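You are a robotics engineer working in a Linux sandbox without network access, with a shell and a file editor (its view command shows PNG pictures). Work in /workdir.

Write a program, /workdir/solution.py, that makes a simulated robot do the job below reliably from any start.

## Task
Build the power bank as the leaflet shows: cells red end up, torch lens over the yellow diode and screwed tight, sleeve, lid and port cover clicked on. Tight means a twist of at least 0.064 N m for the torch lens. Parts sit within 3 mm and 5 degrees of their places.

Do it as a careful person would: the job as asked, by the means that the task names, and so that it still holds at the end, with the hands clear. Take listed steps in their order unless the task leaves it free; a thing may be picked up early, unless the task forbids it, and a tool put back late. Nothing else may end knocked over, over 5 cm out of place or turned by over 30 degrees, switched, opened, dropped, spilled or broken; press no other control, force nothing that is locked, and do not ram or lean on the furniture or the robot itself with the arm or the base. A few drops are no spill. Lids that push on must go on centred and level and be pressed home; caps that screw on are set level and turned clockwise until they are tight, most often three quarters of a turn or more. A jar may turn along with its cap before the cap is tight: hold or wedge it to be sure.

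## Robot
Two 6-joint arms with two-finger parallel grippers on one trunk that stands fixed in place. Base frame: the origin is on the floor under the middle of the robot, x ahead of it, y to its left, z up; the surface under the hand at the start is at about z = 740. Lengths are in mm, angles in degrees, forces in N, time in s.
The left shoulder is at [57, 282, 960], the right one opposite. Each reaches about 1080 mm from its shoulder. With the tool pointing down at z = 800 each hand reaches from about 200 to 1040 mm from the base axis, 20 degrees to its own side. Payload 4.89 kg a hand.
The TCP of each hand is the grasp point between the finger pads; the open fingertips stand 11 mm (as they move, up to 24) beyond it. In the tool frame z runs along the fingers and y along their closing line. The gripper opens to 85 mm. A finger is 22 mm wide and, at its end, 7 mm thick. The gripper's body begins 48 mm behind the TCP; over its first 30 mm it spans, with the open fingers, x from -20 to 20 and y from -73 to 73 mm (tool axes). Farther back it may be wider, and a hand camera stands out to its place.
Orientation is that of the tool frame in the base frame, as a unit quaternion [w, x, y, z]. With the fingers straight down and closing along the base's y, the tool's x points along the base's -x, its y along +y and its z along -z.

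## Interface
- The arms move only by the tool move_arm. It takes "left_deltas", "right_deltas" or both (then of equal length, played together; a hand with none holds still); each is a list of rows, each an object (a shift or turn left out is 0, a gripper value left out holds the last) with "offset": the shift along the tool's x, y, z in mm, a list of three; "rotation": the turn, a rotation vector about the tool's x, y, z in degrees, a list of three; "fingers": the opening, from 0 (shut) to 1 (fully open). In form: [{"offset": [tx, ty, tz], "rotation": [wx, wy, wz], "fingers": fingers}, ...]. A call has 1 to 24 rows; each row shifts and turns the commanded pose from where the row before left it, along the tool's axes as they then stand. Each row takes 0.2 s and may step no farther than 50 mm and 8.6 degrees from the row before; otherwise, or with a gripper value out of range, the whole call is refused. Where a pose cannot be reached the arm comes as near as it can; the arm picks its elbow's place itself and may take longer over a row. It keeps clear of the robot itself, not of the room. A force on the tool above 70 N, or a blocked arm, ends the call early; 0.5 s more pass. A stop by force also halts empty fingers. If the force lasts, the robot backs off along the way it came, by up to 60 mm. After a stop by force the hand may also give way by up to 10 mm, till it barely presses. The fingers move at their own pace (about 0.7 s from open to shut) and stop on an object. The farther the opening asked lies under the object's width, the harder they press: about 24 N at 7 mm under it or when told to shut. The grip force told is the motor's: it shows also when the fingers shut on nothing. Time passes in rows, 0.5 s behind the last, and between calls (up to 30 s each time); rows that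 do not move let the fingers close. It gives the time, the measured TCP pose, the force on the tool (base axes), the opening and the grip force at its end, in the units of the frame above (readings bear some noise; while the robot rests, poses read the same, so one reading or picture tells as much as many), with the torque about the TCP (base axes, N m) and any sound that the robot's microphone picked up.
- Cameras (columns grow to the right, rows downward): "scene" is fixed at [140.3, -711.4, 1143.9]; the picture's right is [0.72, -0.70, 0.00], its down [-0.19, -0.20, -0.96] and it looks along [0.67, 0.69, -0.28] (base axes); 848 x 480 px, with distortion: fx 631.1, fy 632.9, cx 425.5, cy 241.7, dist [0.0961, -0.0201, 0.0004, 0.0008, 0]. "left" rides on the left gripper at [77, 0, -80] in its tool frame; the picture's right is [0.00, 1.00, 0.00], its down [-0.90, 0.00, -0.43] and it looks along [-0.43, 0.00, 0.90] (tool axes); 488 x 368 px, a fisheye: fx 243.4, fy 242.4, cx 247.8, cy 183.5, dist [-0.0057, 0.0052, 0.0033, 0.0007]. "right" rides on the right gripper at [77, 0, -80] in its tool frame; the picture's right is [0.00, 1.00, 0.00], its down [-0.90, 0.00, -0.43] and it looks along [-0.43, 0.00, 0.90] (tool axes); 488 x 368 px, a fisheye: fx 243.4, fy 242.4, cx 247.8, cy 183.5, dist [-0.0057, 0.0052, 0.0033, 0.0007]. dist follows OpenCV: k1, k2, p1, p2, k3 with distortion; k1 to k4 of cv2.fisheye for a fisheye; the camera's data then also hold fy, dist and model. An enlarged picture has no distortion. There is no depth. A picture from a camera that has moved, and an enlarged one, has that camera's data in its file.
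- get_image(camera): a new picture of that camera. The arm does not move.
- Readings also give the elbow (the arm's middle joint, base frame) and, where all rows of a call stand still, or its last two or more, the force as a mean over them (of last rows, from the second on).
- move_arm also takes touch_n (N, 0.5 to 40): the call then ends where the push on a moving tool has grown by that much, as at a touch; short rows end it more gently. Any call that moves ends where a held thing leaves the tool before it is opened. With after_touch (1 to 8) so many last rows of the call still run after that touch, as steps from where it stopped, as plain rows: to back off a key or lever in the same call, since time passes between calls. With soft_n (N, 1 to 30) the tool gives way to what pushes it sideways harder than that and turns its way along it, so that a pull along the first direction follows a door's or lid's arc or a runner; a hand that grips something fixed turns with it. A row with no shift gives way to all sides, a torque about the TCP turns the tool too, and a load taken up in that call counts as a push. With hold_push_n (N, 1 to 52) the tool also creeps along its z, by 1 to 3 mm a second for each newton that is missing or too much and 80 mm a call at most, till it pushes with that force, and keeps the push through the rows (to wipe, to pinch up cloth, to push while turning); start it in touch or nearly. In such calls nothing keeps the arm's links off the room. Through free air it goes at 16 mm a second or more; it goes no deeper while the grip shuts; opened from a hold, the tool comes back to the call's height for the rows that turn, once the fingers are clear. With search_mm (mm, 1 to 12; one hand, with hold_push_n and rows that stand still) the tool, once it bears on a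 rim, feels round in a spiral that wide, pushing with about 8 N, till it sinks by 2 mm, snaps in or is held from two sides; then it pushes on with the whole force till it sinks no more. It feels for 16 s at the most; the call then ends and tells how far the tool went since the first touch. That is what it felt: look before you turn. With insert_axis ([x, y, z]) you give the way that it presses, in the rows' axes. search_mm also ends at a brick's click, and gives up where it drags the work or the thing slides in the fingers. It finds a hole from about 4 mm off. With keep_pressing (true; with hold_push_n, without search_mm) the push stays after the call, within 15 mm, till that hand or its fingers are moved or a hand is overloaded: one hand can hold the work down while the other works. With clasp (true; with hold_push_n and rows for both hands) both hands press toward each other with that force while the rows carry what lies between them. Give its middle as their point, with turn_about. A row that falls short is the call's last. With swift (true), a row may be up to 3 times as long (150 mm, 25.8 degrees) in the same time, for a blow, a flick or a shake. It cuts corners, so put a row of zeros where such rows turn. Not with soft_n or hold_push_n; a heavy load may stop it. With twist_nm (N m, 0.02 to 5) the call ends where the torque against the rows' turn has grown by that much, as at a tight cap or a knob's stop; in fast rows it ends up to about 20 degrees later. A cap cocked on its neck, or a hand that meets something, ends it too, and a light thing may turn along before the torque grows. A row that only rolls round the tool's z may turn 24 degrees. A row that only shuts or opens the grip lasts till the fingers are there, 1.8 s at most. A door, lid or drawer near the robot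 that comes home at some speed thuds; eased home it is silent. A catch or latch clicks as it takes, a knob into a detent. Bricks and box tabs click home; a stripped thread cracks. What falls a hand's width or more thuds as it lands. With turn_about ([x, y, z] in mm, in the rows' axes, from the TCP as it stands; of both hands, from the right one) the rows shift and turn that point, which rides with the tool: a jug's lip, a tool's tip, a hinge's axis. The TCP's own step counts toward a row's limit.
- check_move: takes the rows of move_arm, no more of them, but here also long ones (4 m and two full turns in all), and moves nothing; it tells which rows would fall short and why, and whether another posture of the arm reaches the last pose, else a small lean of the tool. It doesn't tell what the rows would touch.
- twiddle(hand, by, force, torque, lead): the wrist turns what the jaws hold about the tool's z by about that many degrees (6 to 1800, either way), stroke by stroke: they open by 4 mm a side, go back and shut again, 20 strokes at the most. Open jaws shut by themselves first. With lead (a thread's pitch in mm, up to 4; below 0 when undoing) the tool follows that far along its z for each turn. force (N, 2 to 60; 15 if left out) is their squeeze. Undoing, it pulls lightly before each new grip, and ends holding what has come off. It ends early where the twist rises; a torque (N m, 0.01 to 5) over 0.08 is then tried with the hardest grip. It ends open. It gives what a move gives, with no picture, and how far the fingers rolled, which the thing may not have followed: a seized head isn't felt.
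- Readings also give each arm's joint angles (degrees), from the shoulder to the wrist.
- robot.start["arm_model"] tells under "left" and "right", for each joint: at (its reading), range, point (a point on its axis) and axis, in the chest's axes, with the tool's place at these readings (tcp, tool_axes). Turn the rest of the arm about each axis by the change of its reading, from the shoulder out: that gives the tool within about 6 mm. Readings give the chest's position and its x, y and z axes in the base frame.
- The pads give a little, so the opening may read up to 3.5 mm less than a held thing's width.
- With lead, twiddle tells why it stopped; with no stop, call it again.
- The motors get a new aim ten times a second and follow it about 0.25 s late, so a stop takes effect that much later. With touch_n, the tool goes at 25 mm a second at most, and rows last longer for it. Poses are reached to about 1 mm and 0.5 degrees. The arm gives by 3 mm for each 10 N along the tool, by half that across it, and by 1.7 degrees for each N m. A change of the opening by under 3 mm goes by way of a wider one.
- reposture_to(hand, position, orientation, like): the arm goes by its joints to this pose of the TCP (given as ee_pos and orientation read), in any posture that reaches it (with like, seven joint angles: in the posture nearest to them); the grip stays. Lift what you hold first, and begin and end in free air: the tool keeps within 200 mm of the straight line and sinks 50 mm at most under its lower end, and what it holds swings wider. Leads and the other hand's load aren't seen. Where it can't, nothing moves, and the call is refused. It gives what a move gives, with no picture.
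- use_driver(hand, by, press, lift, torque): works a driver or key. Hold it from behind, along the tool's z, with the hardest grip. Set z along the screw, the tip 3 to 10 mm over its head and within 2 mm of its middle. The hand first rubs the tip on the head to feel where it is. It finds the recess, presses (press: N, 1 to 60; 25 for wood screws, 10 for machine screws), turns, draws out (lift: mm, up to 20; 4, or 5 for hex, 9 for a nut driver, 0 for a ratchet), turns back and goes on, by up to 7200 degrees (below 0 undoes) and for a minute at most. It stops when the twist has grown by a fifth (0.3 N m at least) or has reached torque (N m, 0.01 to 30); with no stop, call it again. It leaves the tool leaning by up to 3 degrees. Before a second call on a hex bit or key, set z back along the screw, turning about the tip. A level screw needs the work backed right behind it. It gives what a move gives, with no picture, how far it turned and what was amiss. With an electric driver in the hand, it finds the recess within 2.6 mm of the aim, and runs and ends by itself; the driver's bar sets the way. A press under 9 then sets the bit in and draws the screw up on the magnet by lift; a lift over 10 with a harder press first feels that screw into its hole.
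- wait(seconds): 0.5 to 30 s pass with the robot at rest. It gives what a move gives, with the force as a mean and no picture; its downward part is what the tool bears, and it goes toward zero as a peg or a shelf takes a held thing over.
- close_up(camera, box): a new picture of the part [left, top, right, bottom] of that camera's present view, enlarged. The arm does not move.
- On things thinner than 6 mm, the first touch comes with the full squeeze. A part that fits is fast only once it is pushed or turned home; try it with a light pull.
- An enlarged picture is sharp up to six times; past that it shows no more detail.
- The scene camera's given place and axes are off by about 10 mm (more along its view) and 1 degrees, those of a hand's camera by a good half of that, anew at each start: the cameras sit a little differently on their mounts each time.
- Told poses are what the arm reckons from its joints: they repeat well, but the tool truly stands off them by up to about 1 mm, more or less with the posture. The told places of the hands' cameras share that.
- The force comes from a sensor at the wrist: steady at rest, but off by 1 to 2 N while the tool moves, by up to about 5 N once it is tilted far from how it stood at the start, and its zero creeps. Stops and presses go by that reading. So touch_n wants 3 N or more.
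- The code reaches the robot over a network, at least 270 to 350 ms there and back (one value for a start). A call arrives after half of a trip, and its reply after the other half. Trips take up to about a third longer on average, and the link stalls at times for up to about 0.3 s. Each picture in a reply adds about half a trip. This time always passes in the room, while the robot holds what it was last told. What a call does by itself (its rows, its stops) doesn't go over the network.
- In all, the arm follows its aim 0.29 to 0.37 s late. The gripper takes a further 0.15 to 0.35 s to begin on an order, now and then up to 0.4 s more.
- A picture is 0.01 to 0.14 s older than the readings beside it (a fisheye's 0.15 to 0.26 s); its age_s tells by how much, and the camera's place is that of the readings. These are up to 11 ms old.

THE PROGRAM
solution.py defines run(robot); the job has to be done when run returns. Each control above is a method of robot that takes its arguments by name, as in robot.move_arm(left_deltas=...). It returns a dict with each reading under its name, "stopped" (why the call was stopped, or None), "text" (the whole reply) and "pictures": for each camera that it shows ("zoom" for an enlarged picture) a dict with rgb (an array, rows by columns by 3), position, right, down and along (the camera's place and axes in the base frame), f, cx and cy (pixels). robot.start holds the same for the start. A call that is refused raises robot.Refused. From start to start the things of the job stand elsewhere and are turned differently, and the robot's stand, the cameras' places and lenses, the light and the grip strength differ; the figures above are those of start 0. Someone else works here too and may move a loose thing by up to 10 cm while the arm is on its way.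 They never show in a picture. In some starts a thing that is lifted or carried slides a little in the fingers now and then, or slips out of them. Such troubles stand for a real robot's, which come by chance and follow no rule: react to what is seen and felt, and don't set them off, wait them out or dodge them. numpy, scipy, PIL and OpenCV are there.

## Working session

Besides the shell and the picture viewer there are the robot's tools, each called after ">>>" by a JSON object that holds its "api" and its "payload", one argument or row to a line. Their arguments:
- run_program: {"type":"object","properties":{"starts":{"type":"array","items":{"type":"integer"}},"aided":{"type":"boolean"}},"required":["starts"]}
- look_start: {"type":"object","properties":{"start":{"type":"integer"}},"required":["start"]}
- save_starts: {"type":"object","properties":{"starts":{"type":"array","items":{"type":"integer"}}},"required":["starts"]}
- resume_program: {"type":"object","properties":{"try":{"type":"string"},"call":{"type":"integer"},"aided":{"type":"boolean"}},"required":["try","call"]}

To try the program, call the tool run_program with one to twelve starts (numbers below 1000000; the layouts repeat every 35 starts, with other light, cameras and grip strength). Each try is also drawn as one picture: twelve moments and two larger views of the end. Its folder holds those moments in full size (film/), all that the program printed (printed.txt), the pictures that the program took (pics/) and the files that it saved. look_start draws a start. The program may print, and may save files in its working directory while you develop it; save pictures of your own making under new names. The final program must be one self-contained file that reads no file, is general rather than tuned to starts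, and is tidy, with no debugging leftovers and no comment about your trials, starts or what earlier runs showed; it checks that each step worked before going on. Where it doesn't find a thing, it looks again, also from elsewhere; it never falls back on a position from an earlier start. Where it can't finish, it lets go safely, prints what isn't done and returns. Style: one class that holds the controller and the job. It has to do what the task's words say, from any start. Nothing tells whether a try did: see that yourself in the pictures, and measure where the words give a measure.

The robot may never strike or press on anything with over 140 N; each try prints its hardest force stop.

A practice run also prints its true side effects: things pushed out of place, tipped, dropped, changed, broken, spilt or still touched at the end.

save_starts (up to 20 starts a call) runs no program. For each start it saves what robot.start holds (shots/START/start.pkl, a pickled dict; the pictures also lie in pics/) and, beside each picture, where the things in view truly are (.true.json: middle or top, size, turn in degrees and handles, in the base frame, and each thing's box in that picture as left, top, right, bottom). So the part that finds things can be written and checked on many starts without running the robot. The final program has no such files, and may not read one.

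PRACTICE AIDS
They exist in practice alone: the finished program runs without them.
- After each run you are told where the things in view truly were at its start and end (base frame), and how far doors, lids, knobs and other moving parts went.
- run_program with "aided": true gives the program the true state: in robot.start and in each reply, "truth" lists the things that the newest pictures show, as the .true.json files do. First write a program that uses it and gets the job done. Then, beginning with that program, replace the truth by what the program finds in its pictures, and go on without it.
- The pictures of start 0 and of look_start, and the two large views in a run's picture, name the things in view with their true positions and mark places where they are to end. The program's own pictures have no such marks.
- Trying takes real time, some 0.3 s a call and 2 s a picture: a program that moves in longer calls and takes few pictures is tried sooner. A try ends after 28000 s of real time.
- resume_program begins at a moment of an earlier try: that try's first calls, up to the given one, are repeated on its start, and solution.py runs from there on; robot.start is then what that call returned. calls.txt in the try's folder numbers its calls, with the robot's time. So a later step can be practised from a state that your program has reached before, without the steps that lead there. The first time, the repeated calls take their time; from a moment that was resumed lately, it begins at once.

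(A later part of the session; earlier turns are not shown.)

>>> {"api": "run_program", "payload": {
  "starts": [0,17,21],
  "aided": true
}}

```text
start 0: the program ran to its end; ended at 1431 s after 364 calls; force stops 0; side effects: none; picture: runs/037_start0/film.png
truly, at the start (base frame, mm): minus plate middle [760.0, -200.0, 757.0], turned -90.0 degrees; deep cell holder middle [755.0, -356.0, 763.0], turned -87.0 degrees; battery cell middle [745.0, 255.0, 780.0], turned -90.0 degrees; battery cell middle [745.0, 213.0, 780.0], turned -43.0 degrees; battery cell middle [745.0, 171.0, 780.0], turned 4.0 degrees; battery cell middle [745.0, 129.0, 780.0], turned 51.0 degrees; battery cell middle [745.0, 87.0, 780.0], turned 98.0 degrees; battery cell middle [805.0, 255.0, 780.0], turned 145.0 degrees; battery cell middle [805.0, 213.0, 780.0], turned -168.0 degrees; battery cell middle [805.0, 171.0, 780.0], turned -121.0 degrees; battery cell middle [805.0, 129.0, 780.0], turned -74.0 degrees; battery cell middle [805.0, 87.0, 780.0], turned -27.0 degrees; shallow cell holder middle [634.0, -77.0, 750.0], turned 63.0 degrees; plus plate middle [842.0, -340.0, 757.0], turned -90.0 degrees; circuit board middle [925.0, -200.0, 760.0], turned -90.0 degrees; case sleeve middle [915.0, 240.0, 785.0], turned -90.0 degrees
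truly, at the end (base frame, mm): minus plate middle [760.0, -200.0, 757.0], turned -90.0 degrees; deep cell holder middle [755.0, -356.0, 763.0], turned -87.0 degrees; battery cell middle [745.0, 255.0, 780.0], turned -90.0 degrees; battery cell middle [745.0, 213.0, 780.0], turned -43.0 degrees; battery cell middle [745.0, 171.0, 780.0], turned 4.0 degrees; battery cell middle [745.0, 129.0, 780.0], turned 51.0 degrees; battery cell middle [745.0, 87.0, 780.0], turned 98.0 degrees; battery cell middle [805.0, 255.0, 780.0], turned 145.0 degrees; battery cell middle [805.0, 213.0, 780.0], turned -168.0 degrees; battery cell middle [805.0, 171.0, 780.0], turned -121.0 degrees; battery cell middle [805.0, 129.0, 780.0], turned -74.0 degrees; battery cell middle [805.0, 87.0, 780.0], turned -27.0 degrees; shallow cell holder middle [634.0, -77.0, 750.0], turned 63.0 degrees; plus plate middle [842.0, -340.0, 757.0], turned -90.0 degrees; circuit board middle [925.0, -200.0, 760.0], turned -90.0 degrees; case sleeve middle [915.0, 240.0, 785.0], turned -90.0 degrees
start 0
torch lens upright after 2
the port cover was not caught
the port cover was not caught
the lid did not stay where it was put
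lid setup: the lid cannot be gripped where it lies
Traceback (most recent call last):
  File "/workdir/dev/wrap.py", line 107, in main
    mode=open('/workdir/dev/mode.py').read(); env=dict(globals(),b=b,spy=spy); exec(mode,env)
                                                                               ~~~~^^^^^^^^^^
  File "<string>", line 2, in <module>
  File "<string>", line 4, in mode
  File "<string>", line 17, in <module>
  File "<string>", line 6, in turn_to
  File "/workdir/dev/wrap.py", line 74, in plan
    t=time.process_time(); p=super().plan(part,*a)
                             ~~~~~~~~~~~~^^^^^^^^^
  File "/workdir/dev/core.py", line 1148, in plan
    suitable = [grasp for grasp in grasps(part, fitting) if len(placing_tools(places, grasp.hold))]
                                                                ~~~~~~~~~~~~~^^^^^^^^^^^^^^^^^^^^
  File "/workdir/dev/core.py", line 719, in placing_tools
    tools = downward(places @ inv(hold))
                     ~~~~~~~^~~~~~~~~~~
ValueError: matmul: Input operand 1 has a mismatch in its core dimension 0, with gufunc signature (n?,k),(k,m?)->(n?,m?) (size 4 is different from 0)
calls 364 pics 128 real s 1383 cpu 515

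start 17: the program ran to its end; ended at 1071 s after 358 calls; force stops 0; side effects: none; picture: runs/037_start17/film.png
truly, at the start (base frame, mm): minus plate middle [760.0, -200.0, 757.0], turned -90.0 degrees; deep cell holder middle [825.0, -195.0, 763.0], turned -86.0 degrees; battery cell middle [755.0, 297.0, 780.0], turned -66.0 degrees; battery cell middle [745.0, 213.0, 780.0], turned -43.0 degrees; battery cell middle [745.0, 171.0, 780.0], turned 4.0 degrees; battery cell middle [745.0, 129.0, 780.0], turned 51.0 degrees; battery cell middle [745.0, 87.0, 780.0], turned 98.0 degrees; battery cell middle [805.0, 255.0, 780.0], turned 145.0 degrees; battery cell middle [805.0, 213.0, 780.0], turned -168.0 degrees; battery cell middle [805.0, 171.0, 780.0], turned -121.0 degrees; battery cell middle [805.0, 129.0, 780.0], turned -74.0 degrees; battery cell middle [805.0, 87.0, 780.0], turned -27.0 degrees; shallow cell holder middle [694.0, -59.0, 756.0], turned 34.0 degrees; plus plate middle [842.0, -340.0, 757.0], turned -90.0 degrees; circuit board middle [925.0, -200.0, 760.0], turned -90.0 degrees; case sleeve middle [915.0, 240.0, 785.0], turned -90.0 degrees
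truly, at the end (base frame, mm): minus plate middle [864.0, -44.0, 753.0], turned -90.0 degrees; deep cell holder middle [864.0, -45.0, 769.0], turned -90.0 degrees; battery cell middle [853.0, -88.0, 786.0], turned -94.0 degrees; battery cell middle [854.0, -45.0, 786.0], turned -70.0 degrees; battery cell middle [854.0, -2.0, 786.0], turned -19.0 degrees; battery cell middle [875.0, -67.0, 786.0], turned 30.0 degrees; battery cell middle [875.0, -24.0, 786.0], turned 91.0 degrees; battery cell middle [853.0, -67.0, 786.0], turned 118.0 degrees; battery cell middle [854.0, -24.0, 786.0], turned -153.0 degrees; battery cell middle [875.0, -88.0, 786.0], turned -155.0 degrees; battery cell middle [875.0, -45.0, 786.0], turned -112.0 degrees; battery cell middle [875.0, -2.0, 786.0], turned -52.0 degrees; shallow cell holder middle [864.0, -45.0, 819.0], turned 90.0 degrees; plus plate middle [908.0, -43.0, 754.0], turned -90.0 degrees; circuit board middle [627.0, -176.0, 744.0], turned -150.0 degrees; case sleeve middle [915.0, 240.0, 785.0], turned -90.0 degrees
start 17
(test drop minus plate 3 )
Trying again: the minus plate left the fingers.
(test drop minus plate 1 )
Trying again: the minus plate left the fingers.
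(test drop shallow holder 4 )
Trying again: the shallow holder left the fingers.
(test drop plus plate 4 )
Trying again: the plus plate left the fingers.
(test drop plus plate 2 )
Trying again: the plus plate left the fingers.
Trying again: the plus plate left the fingers.
Stopped: the plus plate cannot be gripped where it lies. Not done: plus plate, circuit board, sleeve, lid, torch lens, port cover.
calls 358 pics 122 real s 1017 cpu 248

start 21: the program ran to its end; ended at 364 s after 116 calls; force stops 0; side effects: none; picture: runs/037_start21/film.png
truly, at the start (base frame, mm): minus plate middle [760.0, -200.0, 757.0], turned -90.0 degrees; deep cell holder middle [692.0, -68.0, 762.0], turned -5.0 degrees; battery cell middle [745.0, 255.0, 780.0], turned -90.0 degrees; battery cell middle [745.0, 213.0, 780.0], turned -43.0 degrees; battery cell middle [745.0, 171.0, 780.0], turned 4.0 degrees; battery cell middle [745.0, 129.0, 780.0], turned 51.0 degrees; battery cell middle [745.0, 87.0, 780.0], turned 98.0 degrees; battery cell middle [805.0, 255.0, 780.0], turned 145.0 degrees; battery cell middle [805.0, 213.0, 780.0], turned -168.0 degrees; battery cell middle [805.0, 171.0, 780.0], turned -121.0 degrees; battery cell middle [805.0, 129.0, 780.0], turned -74.0 degrees; battery cell middle [805.0, 87.0, 780.0], turned -27.0 degrees; shallow cell holder middle [842.0, -200.0, 758.0], turned -90.0 degrees; plus plate middle [842.0, -340.0, 757.0], turned -90.0 degrees; circuit board middle [925.0, -200.0, 760.0], turned -90.0 degrees; case sleeve middle [915.0, 240.0, 785.0], turned -90.0 degrees
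truly, at the end (base frame, mm): minus plate middle [811.0, -109.0, 754.0], turned -102.0 degrees; deep cell holder middle [629.0, -304.0, 755.0], turned 0.0 degrees; battery cell middle [745.0, 255.0, 780.0], turned -90.0 degrees; battery cell middle [745.0, 213.0, 780.0], turned -43.0 degrees; battery cell middle [745.0, 171.0, 780.0], turned 4.0 degrees; battery cell middle [745.0, 129.0, 780.0], turned 51.0 degrees; battery cell middle [745.0, 87.0, 780.0], turned 98.0 degrees; battery cell middle [805.0, 255.0, 780.0], turned 145.0 degrees; battery cell middle [805.0, 213.0, 780.0], turned -168.0 degrees; battery cell middle [805.0, 171.0, 780.0], turned -121.0 degrees; battery cell middle [805.0, 129.0, 780.0], turned -74.0 degrees; battery cell middle [805.0, 87.0, 780.0], turned -27.0 degrees; shallow cell holder middle [630.0, -174.0, 750.0], turned -150.0 degrees; plus plate middle [842.0, -340.0, 757.0], turned -90.0 degrees; circuit board middle [630.0, -44.0, 744.0], turned -150.0 degrees; case sleeve middle [915.0, 240.0, 785.0], turned -90.0 degrees
start 21
(test drop minus plate 4 )
Trying again: the minus plate left the fingers.
(test drop minus plate 7 )
Trying again: the minus plate left the fingers.
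Stopped: the minus plate cannot be gripped where it lies. Not done: minus plate, deep holder, cell, cell, cell, cell, cell, cell, cell, cell, cell, cell, shallow holder, plus plate, circuit board, sleeve, lid, torch lens, port cover.
calls 116 pics 41 real s 322 cpu 87
```

```bash
cd /workdir; grep -vE "visit>travel|visit>look|pic#|^    measure jig|found " runs/037_start21/log.txt | tail -n +5 | cut -c1-210 | head -70
```

```text
    ===== STEP 0 minus plate at call 51 real 130
    attempt at call 51
    plan fit minus plate [ 760.1  -199.61  755.8 ] yaw 90.1 tilt 0.0 0.1s right cost 23.3 grasp [ 0.    0.   19.68] tilt 0 open 58.8 rolls 83 74
52 t150/143 l sight_stack>travel>travel n15 at [460.3, 400.2, 1019.4] F [0.5, -1.0, 0.3] Tz 0.0 w 85.2  
53 t154/145 r fit>sight_stack>travel n19 at [864.8, -44.4, 841.0] F [0.7, -0.2, 0.8] Tz 0.02 w 85.2  
55 t159/148 r fit>pick>travel n10 at [759.5, -199.6, 849.4] F [0.3, -0.4, -0.2] Tz 0.0 w 59.3  
    detect minus plate ['[ 760.29 -200.18  756.24] yaw 90.1 tilt 0.0 sc 1.00'] | mid [ 760.3 -200.2  757.2] true [760.0, -200.0, 757.0] -90.0 0
57 t163/152 r fit>pick>lower n16 at [760.5, -200.5, 776.6] F [0.4, 0.2, 0.7] Tz 0.02 w 59.3  
    lowered True off [ 0.21 -0.32  0.68] [ 0.16 -0.01  0.19] slack 193
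58 t166/154 r fit>pick>grip n1 at [760.5, -200.5, 776.8] F [0.4, -1.0, 0.4] Tz 0.01 w 42.7  
    DROPPED minus plate row 4
60 t170/157 r fit>travel n12 at [802.1, -138.3, 852.1] F [0.3, 0.1, 0.5] Tz -0.01 w 0.0 test drop 
    TROUBLE the minus plate left the fingers
    SEARCH minus plate 3 [ -84. -125.    0.]
    candidates ['[ 758. -200.  759.] tilt 1 sc 1.00', '[ 880. -197.  788.] tilt 48 sc 0.80']
    INSPECT minus plate pics 26 from [ 757.69 -199.96  759.01] -> True [ 758.46 -200.03  756.17] yaw 91.0 tilt 0.6 sc 1.00 vis 1.00 (0, 50) [ 758.46 -200.03  756.17] yaw 91.0 tilt 0.6 | mid [ 758.5 -200.   757.
    SEARCH END missing 0
    attempt at call 72
    plan fit minus plate [ 758.46 -200.03  756.17] yaw 91.0 tilt 0.6 0.1s right cost 20.9 grasp [ 0.    0.   19.68] tilt 0 open 58.8 rolls 84 74
73 t215/197 r fit>pick>travel n9 at [758.2, -199.9, 849.5] F [-0.3, -0.1, 0.4] Tz 0.0 w 59.3  
    glance True moved [-0.04 -0.14  0.28] [0.19 0.28 0.  ] sc 1.0 | mid [ 758.4 -200.2  757.4] true [758.0, -200.0, 757.0] -89.0 0
75 t219/201 r fit>pick>lower n16 at [758.5, -199.9, 776.0] F [0.0, -0.8, 0.3] Tz 0.01 w 59.3  
    lowered True off [ 0.22  0.19 -0.13] [-0.02 -0.33 -0.01] slack 196
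76 t222/202 r fit>pick>grip n1 at [757.7, -200.5, 776.2] F [0.6, 0.6, -0.1] Tz 0.0 w 42.7  
    DROPPED minus plate row 7
78 t227/206 r fit>travel n12 at [864.7, -45.5, 852.2] F [0.0, -0.2, 1.0] Tz 0.01 w 0.0 test drop 
    TROUBLE the minus plate left the fingers
    SEARCH minus plate 3 [-53. -78.   0.]
    candidates ['[ 814. -111.  755.] tilt 19 sc 1.00', '[ 808. -132.  755.] tilt 17 sc 0.71']
    INSPECT minus plate pics 33 from [ 813.69 -111.37  754.81] -> True [ 814.03 -111.6   754.26] yaw 75.2 tilt 17.5 sc 1.00 vis 1.00 (0, 50) [ 814.03 -111.6   754.26] yaw 75.2 tilt 17.5 | mid [ 813.7 -111.5  75
    SEARCH END missing 0
    attempt at call 90
    plan aside0 minus plate [ 814.03 -111.6   754.26] yaw 75.2 tilt 17.5 0.9s None
    plan aside45 minus plate [ 814.03 -111.6   754.26] yaw 75.2 tilt 17.5 0.9s None
    plan aside90 minus plate [ 814.03 -111.6   754.26] yaw 75.2 tilt 17.5 0.3s None
    plan aside90 minus plate [ 814.03 -111.6   754.26] yaw 75.2 tilt 17.5 0.0s None
    plan aside0 shallow holder [ 841.93 -200.13  748.11] yaw 90.1 tilt 0.0 0.2s right cost 21.2 grasp [ 0.   0.  24.7] tilt 0 open 62 rolls 84 19
91 t275/253 r pick>travel n10 at [842.4, -200.3, 848.3] F [0.1, -0.6, 0.6] Tz 0.01 w 61.9  
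    detect shallow holder ['[ 841.92 -200.12  748.06] yaw 90.1 tilt 0.0 sc 1.00'] | mid [ 841.9 -200.1  753.8] true [842.0, -200.0, 758.0] -90.0 0
93 t280/256 r pick>lower n17 at [842.5, -200.1, 773.9] F [-0.1, -0.3, 0.4] Tz 0.01 w 61.9  
    lowered True off [0.58 0.03 1.14] [ 0.    0.01 -0.07] slack 114
94 t282/259 r pick>grip n1 at [842.4, -200.1, 773.8] F [0.5, -0.4, -0.1] Tz 0.01 w 45.6  
95 t286/263 r put_aside>travel n16 at [630.2, -174.7, 855.0] F [0.2, -1.0, -0.6] Tz 0.02 w 45.6  
96 t291/267 r put_aside>lower n17 at [629.9, -174.4, 775.1] F [0.2, -0.1, 0.2] Tz 0.02 w 45.6  
    lowered True off [-0.04 -0.07  0.4 ] [ 0.03 -0.11 -0.32] slack 308
97 t294/270 r put_aside>lower n13 at [630.0, -174.4, 765.9] F [0.2, -0.5, 0.8] Tz 0.01 w 45.6 TOUCH 
    lowered True off [ 0.06 -0.07  9.2 ] [ 0.14 -0.08  0.15] slack 309
98 t296/271 r put_aside>let_go n4 at [629.7, -174.0, 795.7] F [0.1, -0.9, 0.4] Tz 0.01 w 60.0  
    attempt at call 98
    plan aside0 minus plate [ 814.03 -111.6   754.26] yaw 75.2 tilt 17.5 1.3s None
    plan aside45 minus plate [ 814.03 -111.6   754.26] yaw 75.2 tilt 17.5 0.9s None
    plan aside90 minus plate [ 814.03 -111.6   754.26] yaw 75.2 tilt 17.5 0.3s None
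    plan aside90 minus plate [ 814.03 -111.6   754.26] yaw 75.2 tilt 17.5 0.0s None
    plan aside0 deep holder [694.31 -67.92 746.35] yaw 174.8 tilt 7.3 0.1s right cost 14.7 grasp [ 0.   0.  35.7] tilt 0 open 62 rolls -24 2
99 t302/276 r pick>travel n13 at [689.8, -68.3, 850.8] F [0.8, -1.1, -0.3] Tz 0.02 w 60.0  
    detect deep holder ['[694.45 -68.15 746.64] yaw 174.6 tilt 7.2 sc 0.96'] | mid [692.6 -68.1 761.5] true [692.0, -68.0, 762.0] -5.0 7
101 t307/279 r pick>lower n16 at [689.7, -68.2, 781.8] F [-0.4, -0.1, 0.8] Tz 0.02 w 60.0  
    lowered True off [-0.25 -0.08 -0.25] [0.18 0.   0.15] slack 232
102 t309/281 r pick>grip n1 at [689.7, -68.2, 782.1] F [0.1, -0.2, 0.5] Tz 0.02 w 45.6  
103 t313/285 r put_aside>travel n14 at [629.4, -304.7, 865.2] F [0.2, -0.6, -0.7] Tz 0.02 w 45.6  
104 t317/289 r put_aside>lower n17 at [630.0, -304.6, 785.3] F [0.5, -0.7, -1.2] Tz 0.02 w 45.6  
    lowered True off [ 0.18 -0.27 -0.4 ] [-0.11  0.11  0.06] slack 346
105 t320/291 r put_aside>lower n13 at [630.7, -304.3, 776.3] F [0.7, -0.5, 1.6] Tz 0.03 w 45.6 TOUCH 
    lowered True off [0.88 0.03 8.6 ] [0.   0.   0.06] slack 348
106 t322/292 r put_aside>let_go n4 at [629.5, -304.3, 805.9] F [0.4, -0.3, 0.5] Tz 0.01 w 59.5  
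    attempt at call 106
    plan aside0 minus plate [ 814.03 -111.6   754.26] yaw 75.2 tilt 17.5 0.9s None
    plan aside45 minus plate [ 814.03 -111.6   754.26] yaw 75.2 tilt 17.5 1.0s None
    plan aside90 minus plate [ 814.03 -111.6   754.26] yaw 75.2 tilt 17.5 0.3s None
    plan aside90 minus plate [ 814.03 -111.6   754.26] yaw 75.2 tilt 17.5 0.0s None
```

```bash
cd /workdir; sed -n '/STEP 13/,$p' runs/037_start17/log.txt | grep -vE "visit>travel|visit>look|pic#" | cut -c1-210 | head -90
```

```text
    ===== STEP 13 plus plate at call 259 real 698
    attempt at call 259
    plan fit plus plate [ 841.21 -339.25  756.73] yaw 89.9 tilt 0.0 0.1s right cost 20.7 grasp [ 0.    0.   19.68] tilt 0 open 58.8 rolls 94 73
    measure shallow holder [863.58 -44.56 809.68] yaw -90.6 tilt 0.3 d [-0.31 -0.36  0.18] [-0.01  0.3  -0.16] sc 1.00 | mid [863.6 -44.6 815.4] true [864.0, -45.0, 819.0] 90.0 0
260 t727/700 r fit>pick>travel n13 at [842.2, -339.6, 849.0] F [-1.0, -0.1, 1.5] Tz 0.03 w 58.8  
    detect plus plate ['[ 841.8  -339.58  756.63] yaw 89.9 tilt 0.0 sc 1.00'] | mid [ 841.8 -339.6  757.6] true [842.0, -340.0, 757.0] -90.0 0
262 t732/704 r fit>pick>lower n16 at [842.2, -339.7, 775.7] F [-0.3, -0.2, 1.8] Tz 0.05 w 58.8  
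    lowered True off [ 0.4  -0.12 -0.61] [-0.08  0.08  0.06] slack 140
263 t734/706 r fit>pick>grip n1 at [842.2, -339.7, 775.7] F [-0.5, -0.4, 1.3] Tz 0.05 w 42.9  
    DROPPED plus plate row 4
265 t739/710 r fit>travel n15 at [847.7, -265.8, 856.6] F [-0.3, -0.5, 1.2] Tz 0.02 w 0.0 test drop 
    TROUBLE the plus plate left the fingers
    SEARCH plus plate 3 [ -18. -257.    0.]
    candidates ['[ 844. -334.  758.] tilt 1 sc 1.00', '[ 844. -313.  758.] tilt 1 sc 0.70']
    INSPECT plus plate pics 89 from [ 843.74 -334.2   757.83] -> True [ 844.24 -334.25  756.49] yaw 89.7 tilt 0.2 sc 1.00 vis 1.00 (0, 50) [ 844.24 -334.25  756.49] yaw 89.7 tilt 0.2 | mid [ 844.2 -334.2  757.5
    SEARCH END missing 0
    attempt at call 277
    plan fit plus plate [ 844.24 -334.25  756.49] yaw 89.7 tilt 0.2 0.1s right cost 21.4 grasp [ 0.    0.   19.68] tilt 0 open 58.8 rolls 93 73
    measure shallow holder [863.58 -44.56 809.68] yaw -90.6 tilt 0.3 d [-0.   -0.    0.18] [-0.01  0.3  -0.01] sc 1.00 | mid [863.6 -44.6 815.4] true [864.0, -45.0, 819.0] 90.0 0
278 t790/761 r fit>pick>travel n8 at [844.4, -334.2, 849.1] F [-0.9, -0.1, 1.3] Tz 0.03 w 59.2  
    glance True moved [-0.13 -0.24  0.43] [ 0.05  0.18 -0.  ] sc 1.0 | mid [ 844.1 -334.5  757.9] true [845.0, -335.0, 757.0] -90.0 0
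280 t795/764 r fit>pick>lower n16 at [844.3, -334.5, 777.3] F [-0.7, -0.1, 1.5] Tz 0.05 w 59.2  
    lowered True off [ 0.17 -0.01  0.7 ] [-0.01 -0.26  0.16] slack 137
281 t798/767 r fit>pick>grip n1 at [844.4, -334.5, 777.5] F [-0.6, -0.1, 4.1] Tz 0.05 w 42.9  
    DROPPED plus plate row 2
283 t802/770 r fit>travel n15 at [844.2, -334.7, 853.9] F [-0.8, -0.3, 0.8] Tz 0.03 w 0.0 test drop 
    TROUBLE the plus plate left the fingers
    SEARCH plus plate 3 [ -19. -289.    0.]
    candidates ['[ 844. -335.  758.] tilt 0 sc 1.00', '[ 845. -313.  758.] tilt 0 sc 0.70']
    INSPECT plus plate pics 96 from [ 844.48 -334.84  757.9 ] -> True [ 844.89 -334.72  756.36] yaw 89.3 tilt 0.2 sc 1.00 vis 1.00 (0, 50) [ 844.89 -334.72  756.36] yaw 89.3 tilt 0.2 | mid [ 844.9 -334.7  757.4
    SEARCH END missing 0
    attempt at call 295
    plan fit plus plate [ 844.89 -334.72  756.36] yaw 89.3 tilt 0.2 0.1s right cost 21.5 grasp [ 0.    0.   19.68] tilt 0 open 58.8 rolls 93 73
    measure shallow holder [863.58 -44.56 809.68] yaw -90.6 tilt 0.3 d [0.   0.   0.18] [-0.    0.3  -0.01] sc 1.00 | mid [863.6 -44.6 815.4] true [864.0, -45.0, 819.0] 90.0 0
296 t859/829 r fit>pick>travel n8 at [844.9, -334.9, 849.6] F [-0.5, -0.3, 1.0] Tz 0.04 w 58.8  
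    glance True moved [ 0.03 -0.24  0.7 ] [ 0.04  0.09 -0.02] sc 1.0 | mid [ 844.9 -335.   758.1] true [845.0, -335.0, 757.0] -91.0 0
298 t864/832 r fit>pick>lower n16 at [845.1, -334.8, 777.8] F [-0.3, -0.4, 1.6] Tz 0.02 w 58.8  
    lowered True off [0.18 0.19 1.06] [ 0.07 -0.17 -0.02] slack 137
299 t866/834 r fit>pick>grip n1 at [845.1, -334.8, 777.9] F [-0.3, -0.3, 1.4] Tz 0.02 w 42.9  
300 t870/838 r fit>travel n15 at [863.4, -44.2, 864.7] F [-0.5, -0.5, 0.7] Tz 0.03 w 42.9  
    measure plus plate [863.24 -45.05 843.96] yaw 89.3 tilt 0.4 d [-0.91  0.15 -1.06] [ 0.27  0.44 -0.09] sc 0.97 | mid [863.2 -45.  845. ] true [864.0, -45.0, 844.0] -91.0 1
302 t872/841 r fit>insert n5 at [863.3, -44.4, 859.3] F [-0.9, -0.1, 0.9] Tz 0.04 w 8.5 stopped in row 4 (right hand): the held thing left the tool; the commanded pose is now the measured one 
    TROUBLE the plus plate left the fingers
    SEARCH plus plate 3 [  -9. -144.    0.]
    candidates ['[950. -74. 788.] tilt 49 sc 1.00', '[ 951. -113.  787.] tilt 49 sc 1.00']
    INSPECT plus plate pics 104 from [950.38 -74.49 787.72] -> False [907.65 -63.34 753.39] yaw 89.8 tilt 14.3 sc 0.65 vis 0.75 (0, 50) False | mid [950.4 -74.5 787.7] true [908.0, -43.0, 754.0] -90.0 14 10s
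    INSPECT plus plate pics 109 from [ 951.06 -113.15  786.92] -> False [926.42 -84.76 762.61] yaw -90.1 tilt 46.3 sc 0.13 vis 1.00 (0, 50) False | mid [ 951.1 -113.2  786.9] true [908.0, -43.0, 754.0] -90.0 14
    candidates ['[910. -38. 750.] tilt 14 sc 0.93', '[909. -61. 752.] tilt 14 sc 0.60']
    INSPECT plus plate pics 115 from [909.69 -37.65 750.31] -> True [907.69 -42.06 753.6 ] yaw 89.8 tilt 14.8 sc 0.99 vis 0.64 (0, 50) [907.69 -42.06 753.6 ] yaw 89.8 tilt 14.8 | mid [907.9 -42.1 754.6] true [9
    SEARCH END missing 0
    attempt at call 338
    plan aside0 plus plate [907.69 -42.06 753.6 ] yaw 89.8 tilt 14.8 0.9s None
    plan aside45 plus plate [907.69 -42.06 753.6 ] yaw 89.8 tilt 14.8 0.9s None
    plan aside90 plus plate [907.69 -42.06 753.6 ] yaw 89.8 tilt 14.8 0.4s None
    plan aside90 plus plate [907.69 -42.06 753.6 ] yaw 89.8 tilt 14.8 0.1s None
    plan aside0 lid [912.57  99.65 748.57] yaw -89.9 tilt 0.0 0.6s left cost 21.7 grasp [ 0.    0.   27.09] tilt 0 open 68 rolls -78 -11
339 t1002/963 r pick>travel>travel n20 at [460.0, -399.1, 1021.4] F [-0.1, -0.3, 1.3] Tz 0.01 w 84.7  
340 t1008/966 l pick>travel n20 at [912.8, 100.4, 846.5] F [-0.6, -0.3, 0.7] Tz 0.02 w 68.1  
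    detect lid ['[913.26  99.23 748.75] yaw -90.1 tilt 0.0 sc 1.00'] 
342 t1013/970 l pick>lower n16 at [913.5, 99.4, 775.9] F [0.0, -0.6, 0.5] Tz 0.04 w 68.1  
    lowered True off [0.24 0.16 0.07] [ 0.24 -0.08 -0.22] slack 13
343 t1015/973 l pick>grip n1 at [913.6, 99.4, 776.2] F [-0.6, -0.5, 0.7] Tz 0.02 w 51.4  
344 t1019/977 l put_aside>travel n15 at [629.0, 85.3, 856.8] F [-0.2, -0.8, 0.3] Tz 0.01 w 51.4  
345 t1024/981 l put_aside>lower n17 at [629.0, 85.0, 777.7] F [-0.4, -0.4, 0.0] Tz 0.02 w 51.4  
    lowered True off [0.43 0.06 0.61] [ 0.24 -0.08 -0.26] slack 268
346 t1026/983 l put_aside>lower n14 at [628.8, 85.1, 768.5] F [-0.1, -0.5, 1.1] Tz 0.02 w 51.4 TOUCH 
    lowered True off [0.23 0.16 9.41] [-0.08  0.24  0.23] slack 269
347 t1029/984 l put_aside>let_go n4 at [628.5, 85.1, 798.8] F [-0.1, -0.8, 0.1] Tz 0.01 w 66.2  
    attempt at call 347
    plan aside0 plus plate [907.69 -42.06 753.6 ] yaw 89.8 tilt 14.8 0.6s None
    plan aside45 plus plate [907.69 -42.06 753.6 ] yaw 89.8 tilt 14.8 0.6s None
    plan aside90 plus plate [907.69 -42.06 753.6 ] yaw 89.8 tilt 14.8 0.3s None
    plan aside90 plus plate [907.69 -42.06 753.6 ] yaw 89.8 tilt 14.8 0.0s None
    plan aside0 circuit board [ 924.95 -199.42  755.5 ] yaw -90.0 tilt 0.0 2.0s right cost 29.8 grasp [ 0.   0.  20.7] tilt 0 open 52 rolls 84 19
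348 t1037/991 l pick>travel>travel n17 at [459.5, 400.1, 1019.7] F [-0.6, -1.2, 0.0] Tz 0.02 w 66.2  
349 t1042/994 r pick>travel n19 at [923.7, -198.6, 850.3] F [-0.4, -0.8, 1.2] Tz 0.02 w 52.2  
    detect circuit board ['[ 924.76 -199.17  756.07] yaw -90.1 tilt 0.0 sc 0.92'] | mid [ 924.8 -199.2  756.9] true [925.0, -200.0, 760.0] -90.0 0
351 t1047/997 r pick>lower n16 at [924.3, -198.7, 776.9] F [-0.7, -0.8, 0.9] Tz 0.04 w 52.2  
    lowered True off [-0.46  0.47  0.13] [-0.16  0.   -0.22] slack 33
352 t1049/1000 r pick>grip n1 at [924.3, -198.6, 777.3] F [-0.4, -1.0, 1.8] Tz 0.02 w 35.9  
353 t1054/1004 r put_aside>travel n16 at [627.5, -175.1, 853.4] F [-0.2, -1.0, 0.6] Tz 0.03 w 35.9  
354 t1059/1008 r put_aside>lower n21 at [627.8, -175.0, 771.3] F [0.0, -0.4, 1.4] Tz 0.04 w 35.9  
    lowered True off [-0.35  0.06  0.6 ] [-0.03  0.11 -0.22] slack 310
355 t1062/1011 r put_aside>lower n14 at [628.0, -174.8, 763.2] F [-0.2, -0.9, 1.8] Tz 0.03 w 35.9 TOUCH 
    lowered True off [-0.15  0.26 10.5 ] [-0.03  0.11 -0.22] slack 312
356 t1064/1012 r put_aside>let_go n4 at [627.8, -174.8, 793.2] F [-0.2, -0.7, 1.2] Tz 0.02 w 50.0  
    attempt at call 356
    plan aside0 plus plate [907.69 -42.06 753.6 ] yaw 89.8 tilt 14.8 0.5s None
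    plan aside45 plus plate [907.69 -42.06 753.6 ] yaw 89.8 tilt 14.8 0.4s None
    plan aside90 plus plate [907.69 -42.06 753.6 ] yaw 89.8 tilt 14.8 0.2s None
```

```bash
cd /workdir; sed -n '/FLIP port/,$p' runs/037_start0/log.txt | grep -vE "visit>travel|visit>look|pic#|lowered|>travel|let_go" | cut -c1-230 | head -100
```

```text
    #### FLIP port cover
    plan aside90 port cover [ 942.52 -370.17  747.96] yaw 16.2 tilt 0.0 0.1s right cost 46.2 grasp [-15.62   0.    29.89] tilt 40 open 28 rolls 21 50
    detect port cover ['[ 943.79 -369.06  748.01] yaw 16.1 tilt 0.0 sc 0.89'] 
133 t442/425 r pick>lower n17 at [929.1, -373.2, 777.7] F [-0.3, 0.2, -2.1] Tz -0.07 w 28.2  
134 t444/435 r pick>grip n1 at [929.1, -373.2, 777.6] F [-0.6, 0.1, -1.7] Tz -0.08 w 12.2  
136 t455/458 r put_aside>lower n21 at [653.7, -161.9, 782.2] F [1.3, -0.9, 0.8] Tz -0.11 w 12.2  
137 t458/461 r put_aside>lower n13 at [653.0, -162.7, 770.0] F [1.4, -0.4, 1.3] Tz -0.09 w 12.2 TOUCH 
    INSPECT port cover pics 49 from [ 629.6 -175.7  757. ] -> True [ 649.37 -164.98  752.59] yaw -149.2 tilt 177.3 sc 1.00 vis 0.87 (10, 180) [ 649.28 -165.01  754.  ] yaw -149.2 tilt 180.0  12s
    #### RECOVER port cover
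    SEARCH port cover 3 [-185.  -89.    0.]
    candidates ['[ 648. -165.  753.] tilt 2 sc 1.00', '[ 648. -166.  753.] tilt 40 sc 1.00']
    INSPECT port cover pics 55 from [ 648.37 -165.44  753.2 ] -> True [ 649.35 -164.85  752.32] yaw -149.3 tilt 177.1 sc 1.00 vis 0.86 (10, 180) [ 649.3  -164.94  754.  ] yaw -149.3 tilt 180.0  11s
    SEARCH END missing 0
    plan aside0 port cover [ 649.3  -164.94  754.  ] yaw -149.3 tilt 180.0 0.2s None
    plan aside45 port cover [ 649.3  -164.94  754.  ] yaw -149.3 tilt 180.0 0.3s None
    plan aside126 port cover [ 649.3  -164.94  754.  ] yaw -149.3 tilt 180.0 4.7s left cost 21.7 grasp [ -0.    -4.   -14.33] tilt 180 open 50.0 rolls -24 -20
    glance True moved [-1.15 -0.47  0.  ] [-0.    0.   -0.01] sc 1.0 
165 t583/584 l pick>lower n21 at [647.7, -162.4, 768.7] F [-0.1, -0.7, 0.4] Tz 0.01 w 50.6  
166 t585/585 l pick>grip n1 at [647.6, -162.4, 768.6] F [0.2, -0.6, 0.6] Tz 0.01 w 33.9  
168 t594/592 l put_aside>lower n17 at [635.7, 74.7, 774.8] F [-0.1, -0.9, -1.0] Tz -0.05 w 33.9  
169 t597/594 l put_aside>lower n13 at [635.7, 74.5, 764.4] F [-0.1, -0.8, 1.0] Tz -0.03 w 33.9 TOUCH 
    INSPECT port cover pics 61 from [629.75  84.3  751.91] -> True [624.17  94.93 751.86] yaw -149.7 tilt 175.2 sc 1.00 vis 0.86 (10, 180) [624.04  95.03 754.  ] yaw -149.7 tilt 180.0  12s
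    plan aside0 port cover [624.04  95.03 754.  ] yaw -149.7 tilt 180.0 0.2s None
    plan aside45 port cover [624.04  95.03 754.  ] yaw -149.7 tilt 180.0 0.2s None
    plan aside126 port cover [624.04  95.03 754.  ] yaw -149.7 tilt 180.0 4.7s left cost 22.4 grasp [ -0.    -4.   -14.33] tilt 180 open 50.0 rolls -42 67
    glance True moved [-0.28  0.15  0.  ] [0.   0.   0.04] sc 1.0 
184 t652/642 l pick>lower n21 at [622.0, 98.5, 768.8] F [0.2, -0.8, 0.3] Tz 0.01 w 49.9  
185 t655/644 l pick>grip n1 at [622.0, 98.5, 768.8] F [0.2, -0.4, 0.1] Tz 0.01 w 33.9  
187 t664/651 l put_aside>lower n21 at [630.0, 204.5, 775.6] F [0.6, -0.4, -1.2] Tz 0.09 w 33.9  
188 t667/653 l put_aside>lower n14 at [630.2, 204.1, 765.5] F [0.4, -0.3, 0.0] Tz 0.08 w 33.9 TOUCH 
    INSPECT port cover pics 67 from [629.82 214.3  751.91] -> True [630.08 226.43 751.56] yaw -177.4 tilt 177.4 sc 1.00 vis 0.87 (10, 180) [629.99 226.43 754.  ] yaw -177.4 tilt 180.0  17s
    plan aside0 port cover [629.99 226.43 754.  ] yaw -177.4 tilt 180.0 0.2s None
    plan aside45 port cover [629.99 226.43 754.  ] yaw -177.4 tilt 180.0 0.2s None
    plan aside126 port cover [629.99 226.43 754.  ] yaw -177.4 tilt 180.0 7.5s left cost 21.9 grasp [ -0.    -4.   -14.33] tilt 180 open 50.0 rolls 99 89
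    glance True moved [-0.06 -0.31  0.  ] [-0.    0.   -0.01] sc 1.0 
202 t726/706 l pick>lower n21 at [630.0, 222.4, 768.9] F [-0.1, -0.6, 0.5] Tz 0.0 w 49.9  
203 t727/707 l pick>grip n1 at [630.0, 222.4, 768.7] F [0.1, -0.3, 0.5] Tz 0.0 w 33.9  
205 t737/714 l put_aside>lower n21 at [629.1, 93.8, 775.4] F [-0.6, -0.7, 0.7] Tz 0.05 w 33.9  
206 t740/716 l put_aside>lower n14 at [629.8, 94.6, 766.3] F [-0.2, -0.8, 1.5] Tz 0.02 w 33.9 TOUCH 
    INSPECT port cover pics 73 from [629.75  84.3  751.91] -> True [629.22  72.3  751.54] yaw -3.5 tilt 176.0 sc 0.99 vis 0.88 (10, 180) [629.16  72.43 754.  ] yaw -3.5 tilt 180.0  14s
    plan aside0 port cover [629.16  72.43 754.  ] yaw -3.5 tilt 180.0 0.3s None
    plan aside45 port cover [629.16  72.43 754.  ] yaw -3.5 tilt 180.0 0.3s None
    plan aside126 port cover [629.16  72.43 754.  ] yaw -3.5 tilt 180.0 5.6s right cost 21.6 grasp [ -0.    -4.   -14.33] tilt 180 open 50.0 rolls 56 17
    glance True moved [0.48 0.83 0.  ] [-0.    0.   -0.09] sc 1.0 
222 t806/768 r pick>lower n21 at [629.3, 68.8, 768.8] F [-1.0, 0.2, -0.4] Tz -0.03 w 49.9  
223 t808/770 r pick>grip n1 at [629.3, 68.7, 768.8] F [-0.8, 0.1, -0.5] Tz -0.02 w 0.0  
    TROUBLE the port cover was not caught
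    SEARCH port cover 3 [-235.  119.    0.]
    candidates ['[579.  93. 749.] tilt 1 sc 1.00', '[579.  93. 749.] tilt 32 sc 1.00']
    INSPECT port cover pics 80 from [578.93  93.22 749.38] -> True [579.    92.78 751.72] yaw -4.2 tilt 176.1 sc 1.00 vis 0.87 (10, 180) [578.93  92.9  754.  ] yaw -4.2 tilt 180.0  11s
    SEARCH END missing 0
    plan aside0 port cover [578.93  92.9  754.  ] yaw -4.2 tilt 180.0 0.2s None
    plan aside45 port cover [578.93  92.9  754.  ] yaw -4.2 tilt 180.0 0.2s None
    plan aside126 port cover [578.93  92.9  754.  ] yaw -4.2 tilt 180.0 3.3s right cost 21.3 grasp [ -0.    -4.   -14.33] tilt 180 open 50.0 rolls 52 17
    glance True moved [0.66 0.95 0.  ] [0.   0.   0.01] sc 1.0 
241 t900/858 r pick>lower n21 at [579.2, 90.0, 768.6] F [-0.4, 0.0, -0.5] Tz -0.03 w 49.6  
242 t903/860 r pick>grip n1 at [579.2, 90.0, 768.5] F [-0.6, -0.1, -0.4] Tz -0.03 w 33.9  
244 t912/866 r put_aside>lower n21 at [629.6, -165.2, 775.0] F [1.7, -2.0, 0.7] Tz -0.2 w 33.9  
245 t915/868 r put_aside>lower n13 at [629.8, -165.4, 765.4] F [1.3, -2.6, 1.1] Tz -0.17 w 33.9 TOUCH 
    INSPECT port cover pics 86 from [ 629.6  -175.7   751.91] -> True [ 629.63 -180.31  750.11] yaw 177.5 tilt 50.6 sc 0.94 vis 0.77 (0, 50) [ 629.63 -180.31  750.11] yaw 177.5 tilt 50.6  11s
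    plan aside0 port cover [ 629.63 -180.31  750.11] yaw 177.5 tilt 50.6 0.7s right cost 19.4 grasp [ 0.   0.  28.2] tilt 0 open 40 rolls 48 66
    glance True moved [-0.1   0.2   0.79] [-0.15  0.04  0.12] sc 1.0 
260 t966/904 r pick>lower n21 at [630.6, -159.3, 769.7] F [1.6, -1.9, 0.6] Tz -0.19 w 40.3  
261 t968/905 r pick>grip n1 at [630.6, -159.3, 769.8] F [2.1, -1.7, 0.2] Tz -0.24 w 0.0  
    TROUBLE the port cover was not caught
    #### FLIP lid
    plan aside90 lid [914.2   99.5  748.67] yaw -89.9 tilt 0.0 0.9s right cost 44.7 grasp [15.3   0.   28.45] tilt 48 open 68 rolls -108 27
    detect lid ['[915.31 100.65 749.11] yaw -89.9 tilt 0.0 sc 1.00'] 
266 t988/916 r pick>lower n17 at [915.6, 85.5, 778.0] F [-2.7, 0.9, -2.8] Tz -0.3 w 67.8  
267 t990/918 r pick>grip n1 at [915.6, 85.5, 778.2] F [-2.4, 1.0, -2.8] Tz -0.27 w 51.5  
270 t1002/926 r put_aside>lower n17 at [546.5, 74.2, 824.0] F [-1.5, -0.1, -3.4] Tz -0.11 w 51.5  
271 t1006/929 r put_aside>lower n14 at [546.3, 74.0, 813.5] F [-1.1, 0.6, -1.7] Tz -0.15 w 51.5 TOUCH 
    INSPECT lid pics 93 from [564.75  84.33 798.  ] -> True [571.97  88.91 799.28] yaw 160.3 tilt 90.0 sc 0.88 vis 0.95 (10, 180) [571.97  88.91 798.  ] yaw 30.2 tilt 90.0  33s
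    plan aside180 lid [571.97  88.91 798.  ] yaw 30.2 tilt 90.0 1.3s left cost 35.6 grasp [49.95  0.   -8.3 ] tilt 138 open 68.0 rolls 28 49
    glance True moved [-0.24 -0.84  0.  ] [-0.18 -0.   -0.  ] sc 0.87 
286 t1074/995 l pick>lower n9 at [579.5, 91.7, 848.5] F [-1.2, -1.7, 1.0] Tz -0.12 w 67.8  
287 t1077/997 l pick>grip n1 at [579.5, 91.8, 848.7] F [-1.2, -1.8, 0.8] Tz -0.12 w 51.5  
289 t1087/1003 l put_aside>lower n17 at [522.1, 189.1, 779.1] F [1.3, -0.3, -1.2] Tz 0.09 w 51.5  
290 t1090/1006 l put_aside>lower n14 at [522.1, 189.2, 769.4] F [1.6, 0.0, -0.1] Tz 0.05 w 51.5 TOUCH 
    INSPECT lid pics 99 from [564.82 214.33 753.  ] -> True [568.58 212.54 758.59] yaw -149.8 tilt 166.4 sc 0.94 vis 0.98 (10, 180) [568.58 212.54 758.59] yaw -149.8 tilt 166.4  26s
    #### RECOVER lid
    SEARCH lid 3 [-266.  288.    0.]
    candidates ['[563. 220. 757.] tilt 162 sc 0.96', '[558. 220. 763.] tilt 167 sc 0.91']
    INSPECT lid pics 105 from [562.8  220.35 757.45] -> True [566.79 214.51 755.59] yaw 30.1 tilt 177.7 sc 0.88 vis 0.99 (10, 180) [566.79 214.51 755.59] yaw 30.1 tilt 177.7  23s
    SEARCH END missing 0
    plan aside0 lid [566.79 214.51 755.59] yaw 30.1 tilt 177.7 0.1s None
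    plan aside45 lid [566.79 214.51 755.59] yaw 30.1 tilt 177.7 0.1s None
    plan aside90 lid [566.79 214.51 755.59] yaw 30.1 tilt 177.7 0.3s left cost 36.8 grasp [-13.23  -0.   -11.34] tilt 140 open 68.0 rolls 45 51
    glance True moved [-0.09  0.3   0.43] [ 0.66 -0.6   0.08] sc 0.97 
317 t1227/1145 l pick>lower n21 at [556.1, 208.5, 768.4] F [1.2, -0.1, -0.2] Tz 0.07 w 68.5  
318 t1230/1147 l pick>grip n1 at [556.1, 208.5, 768.4] F [1.2, -0.3, -0.5] Tz 0.09 w 51.5  
320 t1239/1153 l put_aside>lower n17 at [580.7, 92.9, 822.3] F [-1.3, -1.9, 0.5] Tz -0.11 w 51.5  
321 t1242/1155 l put_aside>lower n14 at [580.7, 94.0, 811.3] F [-1.0, -1.9, 1.4] Tz -0.13 w 51.5 TOUCH 
    INSPECT lid pics 111 from [564.75  84.33 798.  ] -> False [552.2   61.45 796.64] yaw -82.1 tilt 112.7 sc 0.31 vis 0.99 (10, 180) False  23s
    TROUBLE the lid did not stay where it was put
    SEARCH lid 3 [-294.  134.    0.]
    candidates ['[509.  62. 761.] tilt 169 sc 0.94', '[509.  60. 754.] tilt 158 sc 0.93']
    INSPECT lid pics 117 from [509.35  62.28 760.89] -> True [510.55  54.01 755.39] yaw -150.4 tilt 177.9 sc 0.88 vis 1.00 (10, 180) [510.55  54.01 755.39] yaw -150.4 tilt 177.9  27s
    SEARCH END missing 0
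    plan aside0 lid [510.55  54.01 755.39] yaw -150.4 tilt 177.9 0.3s None
```

```bash
cd /workdir; wc -l src/*; cat dev/mode.py; cat dev/which.py; cat dev/build.sh; ls dev runs | head -150
```

```text
  143 src/a_geometry.py
  178 src/b_parts.py
  201 src/c_vision.py
   81 src/d_robot.py
  153 src/e_job.py
  703 src/f_class.py
 1459 total
exec(open('/workdir/dev/which.py').read())
if start==0: ORDER=['torch lens','port cover','lid','shallow holder','sleeve','deep holder']; mode('flip')
else: P={'cell':[],'deep holder':[],'shallow holder':[.5],'other':[1,.6,.2]}; mode('drops')
import json
_D=json.load(open('/workdir/dev/starts.json')); _k=np.r_[spy.start['right_ee_pos'],spy.start['left_ee_pos'],spy.start['pictures']['scene']['position']]
start=min(_D,key=lambda s:norm(_k-_D[s])); start=int(start) if norm(_k-_D[start])<1 else -1; print('start',start)
def mode(name): exec(open(f'/workdir/dev/mode_{name}.py').read(),globals())
cd /workdir; cat src/a_geometry.py src/b_parts.py src/c_vision.py src/d_robot.py src/e_job.py src/f_class.py > dev/core.py; python -m py_compile dev/core.py
dev:
__pycache__
build.sh
core.py
cv.py
ed.py
fv.py
gl.py
gl.sh
gv.py
gv2.py
iv.py
lay.py
log.sh
mode.py
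mode_drops.py
mode_flat.py
mode_flip.py
mode_stats.py
ph.py
resume.txt
sh.py
starts.json
sv.py
tp.py
tv.py
which.py
wrap.py
wrapper_solution.py

runs:
003_start0
004_start0
005_start0
006_start0
007_start0
008_start0
009_start0
010_start0
011_start0
012_start0
013_start0
014_start0
015_start0
016_start0
017_start0
018_start0
019_start0
020_start0
021_start0
022_start0
023_start0
024_start0
025_start0
026_start0
027_start0
028_start1
028_start10
028_start22
028_start7
029_start11
029_start14
029_start2
029_start22
029_start3
029_start4
029_start5
029_start6
030_start22
031_start44
031_start48
031_start49
032_start0
032_start13
032_start17
032_start18
032_start21
032_start9
033_start0
033_start13
033_start17
034_start13
035_start13
036_start13
036_start17
036_start9
037_start0
037_start17
037_start21
```

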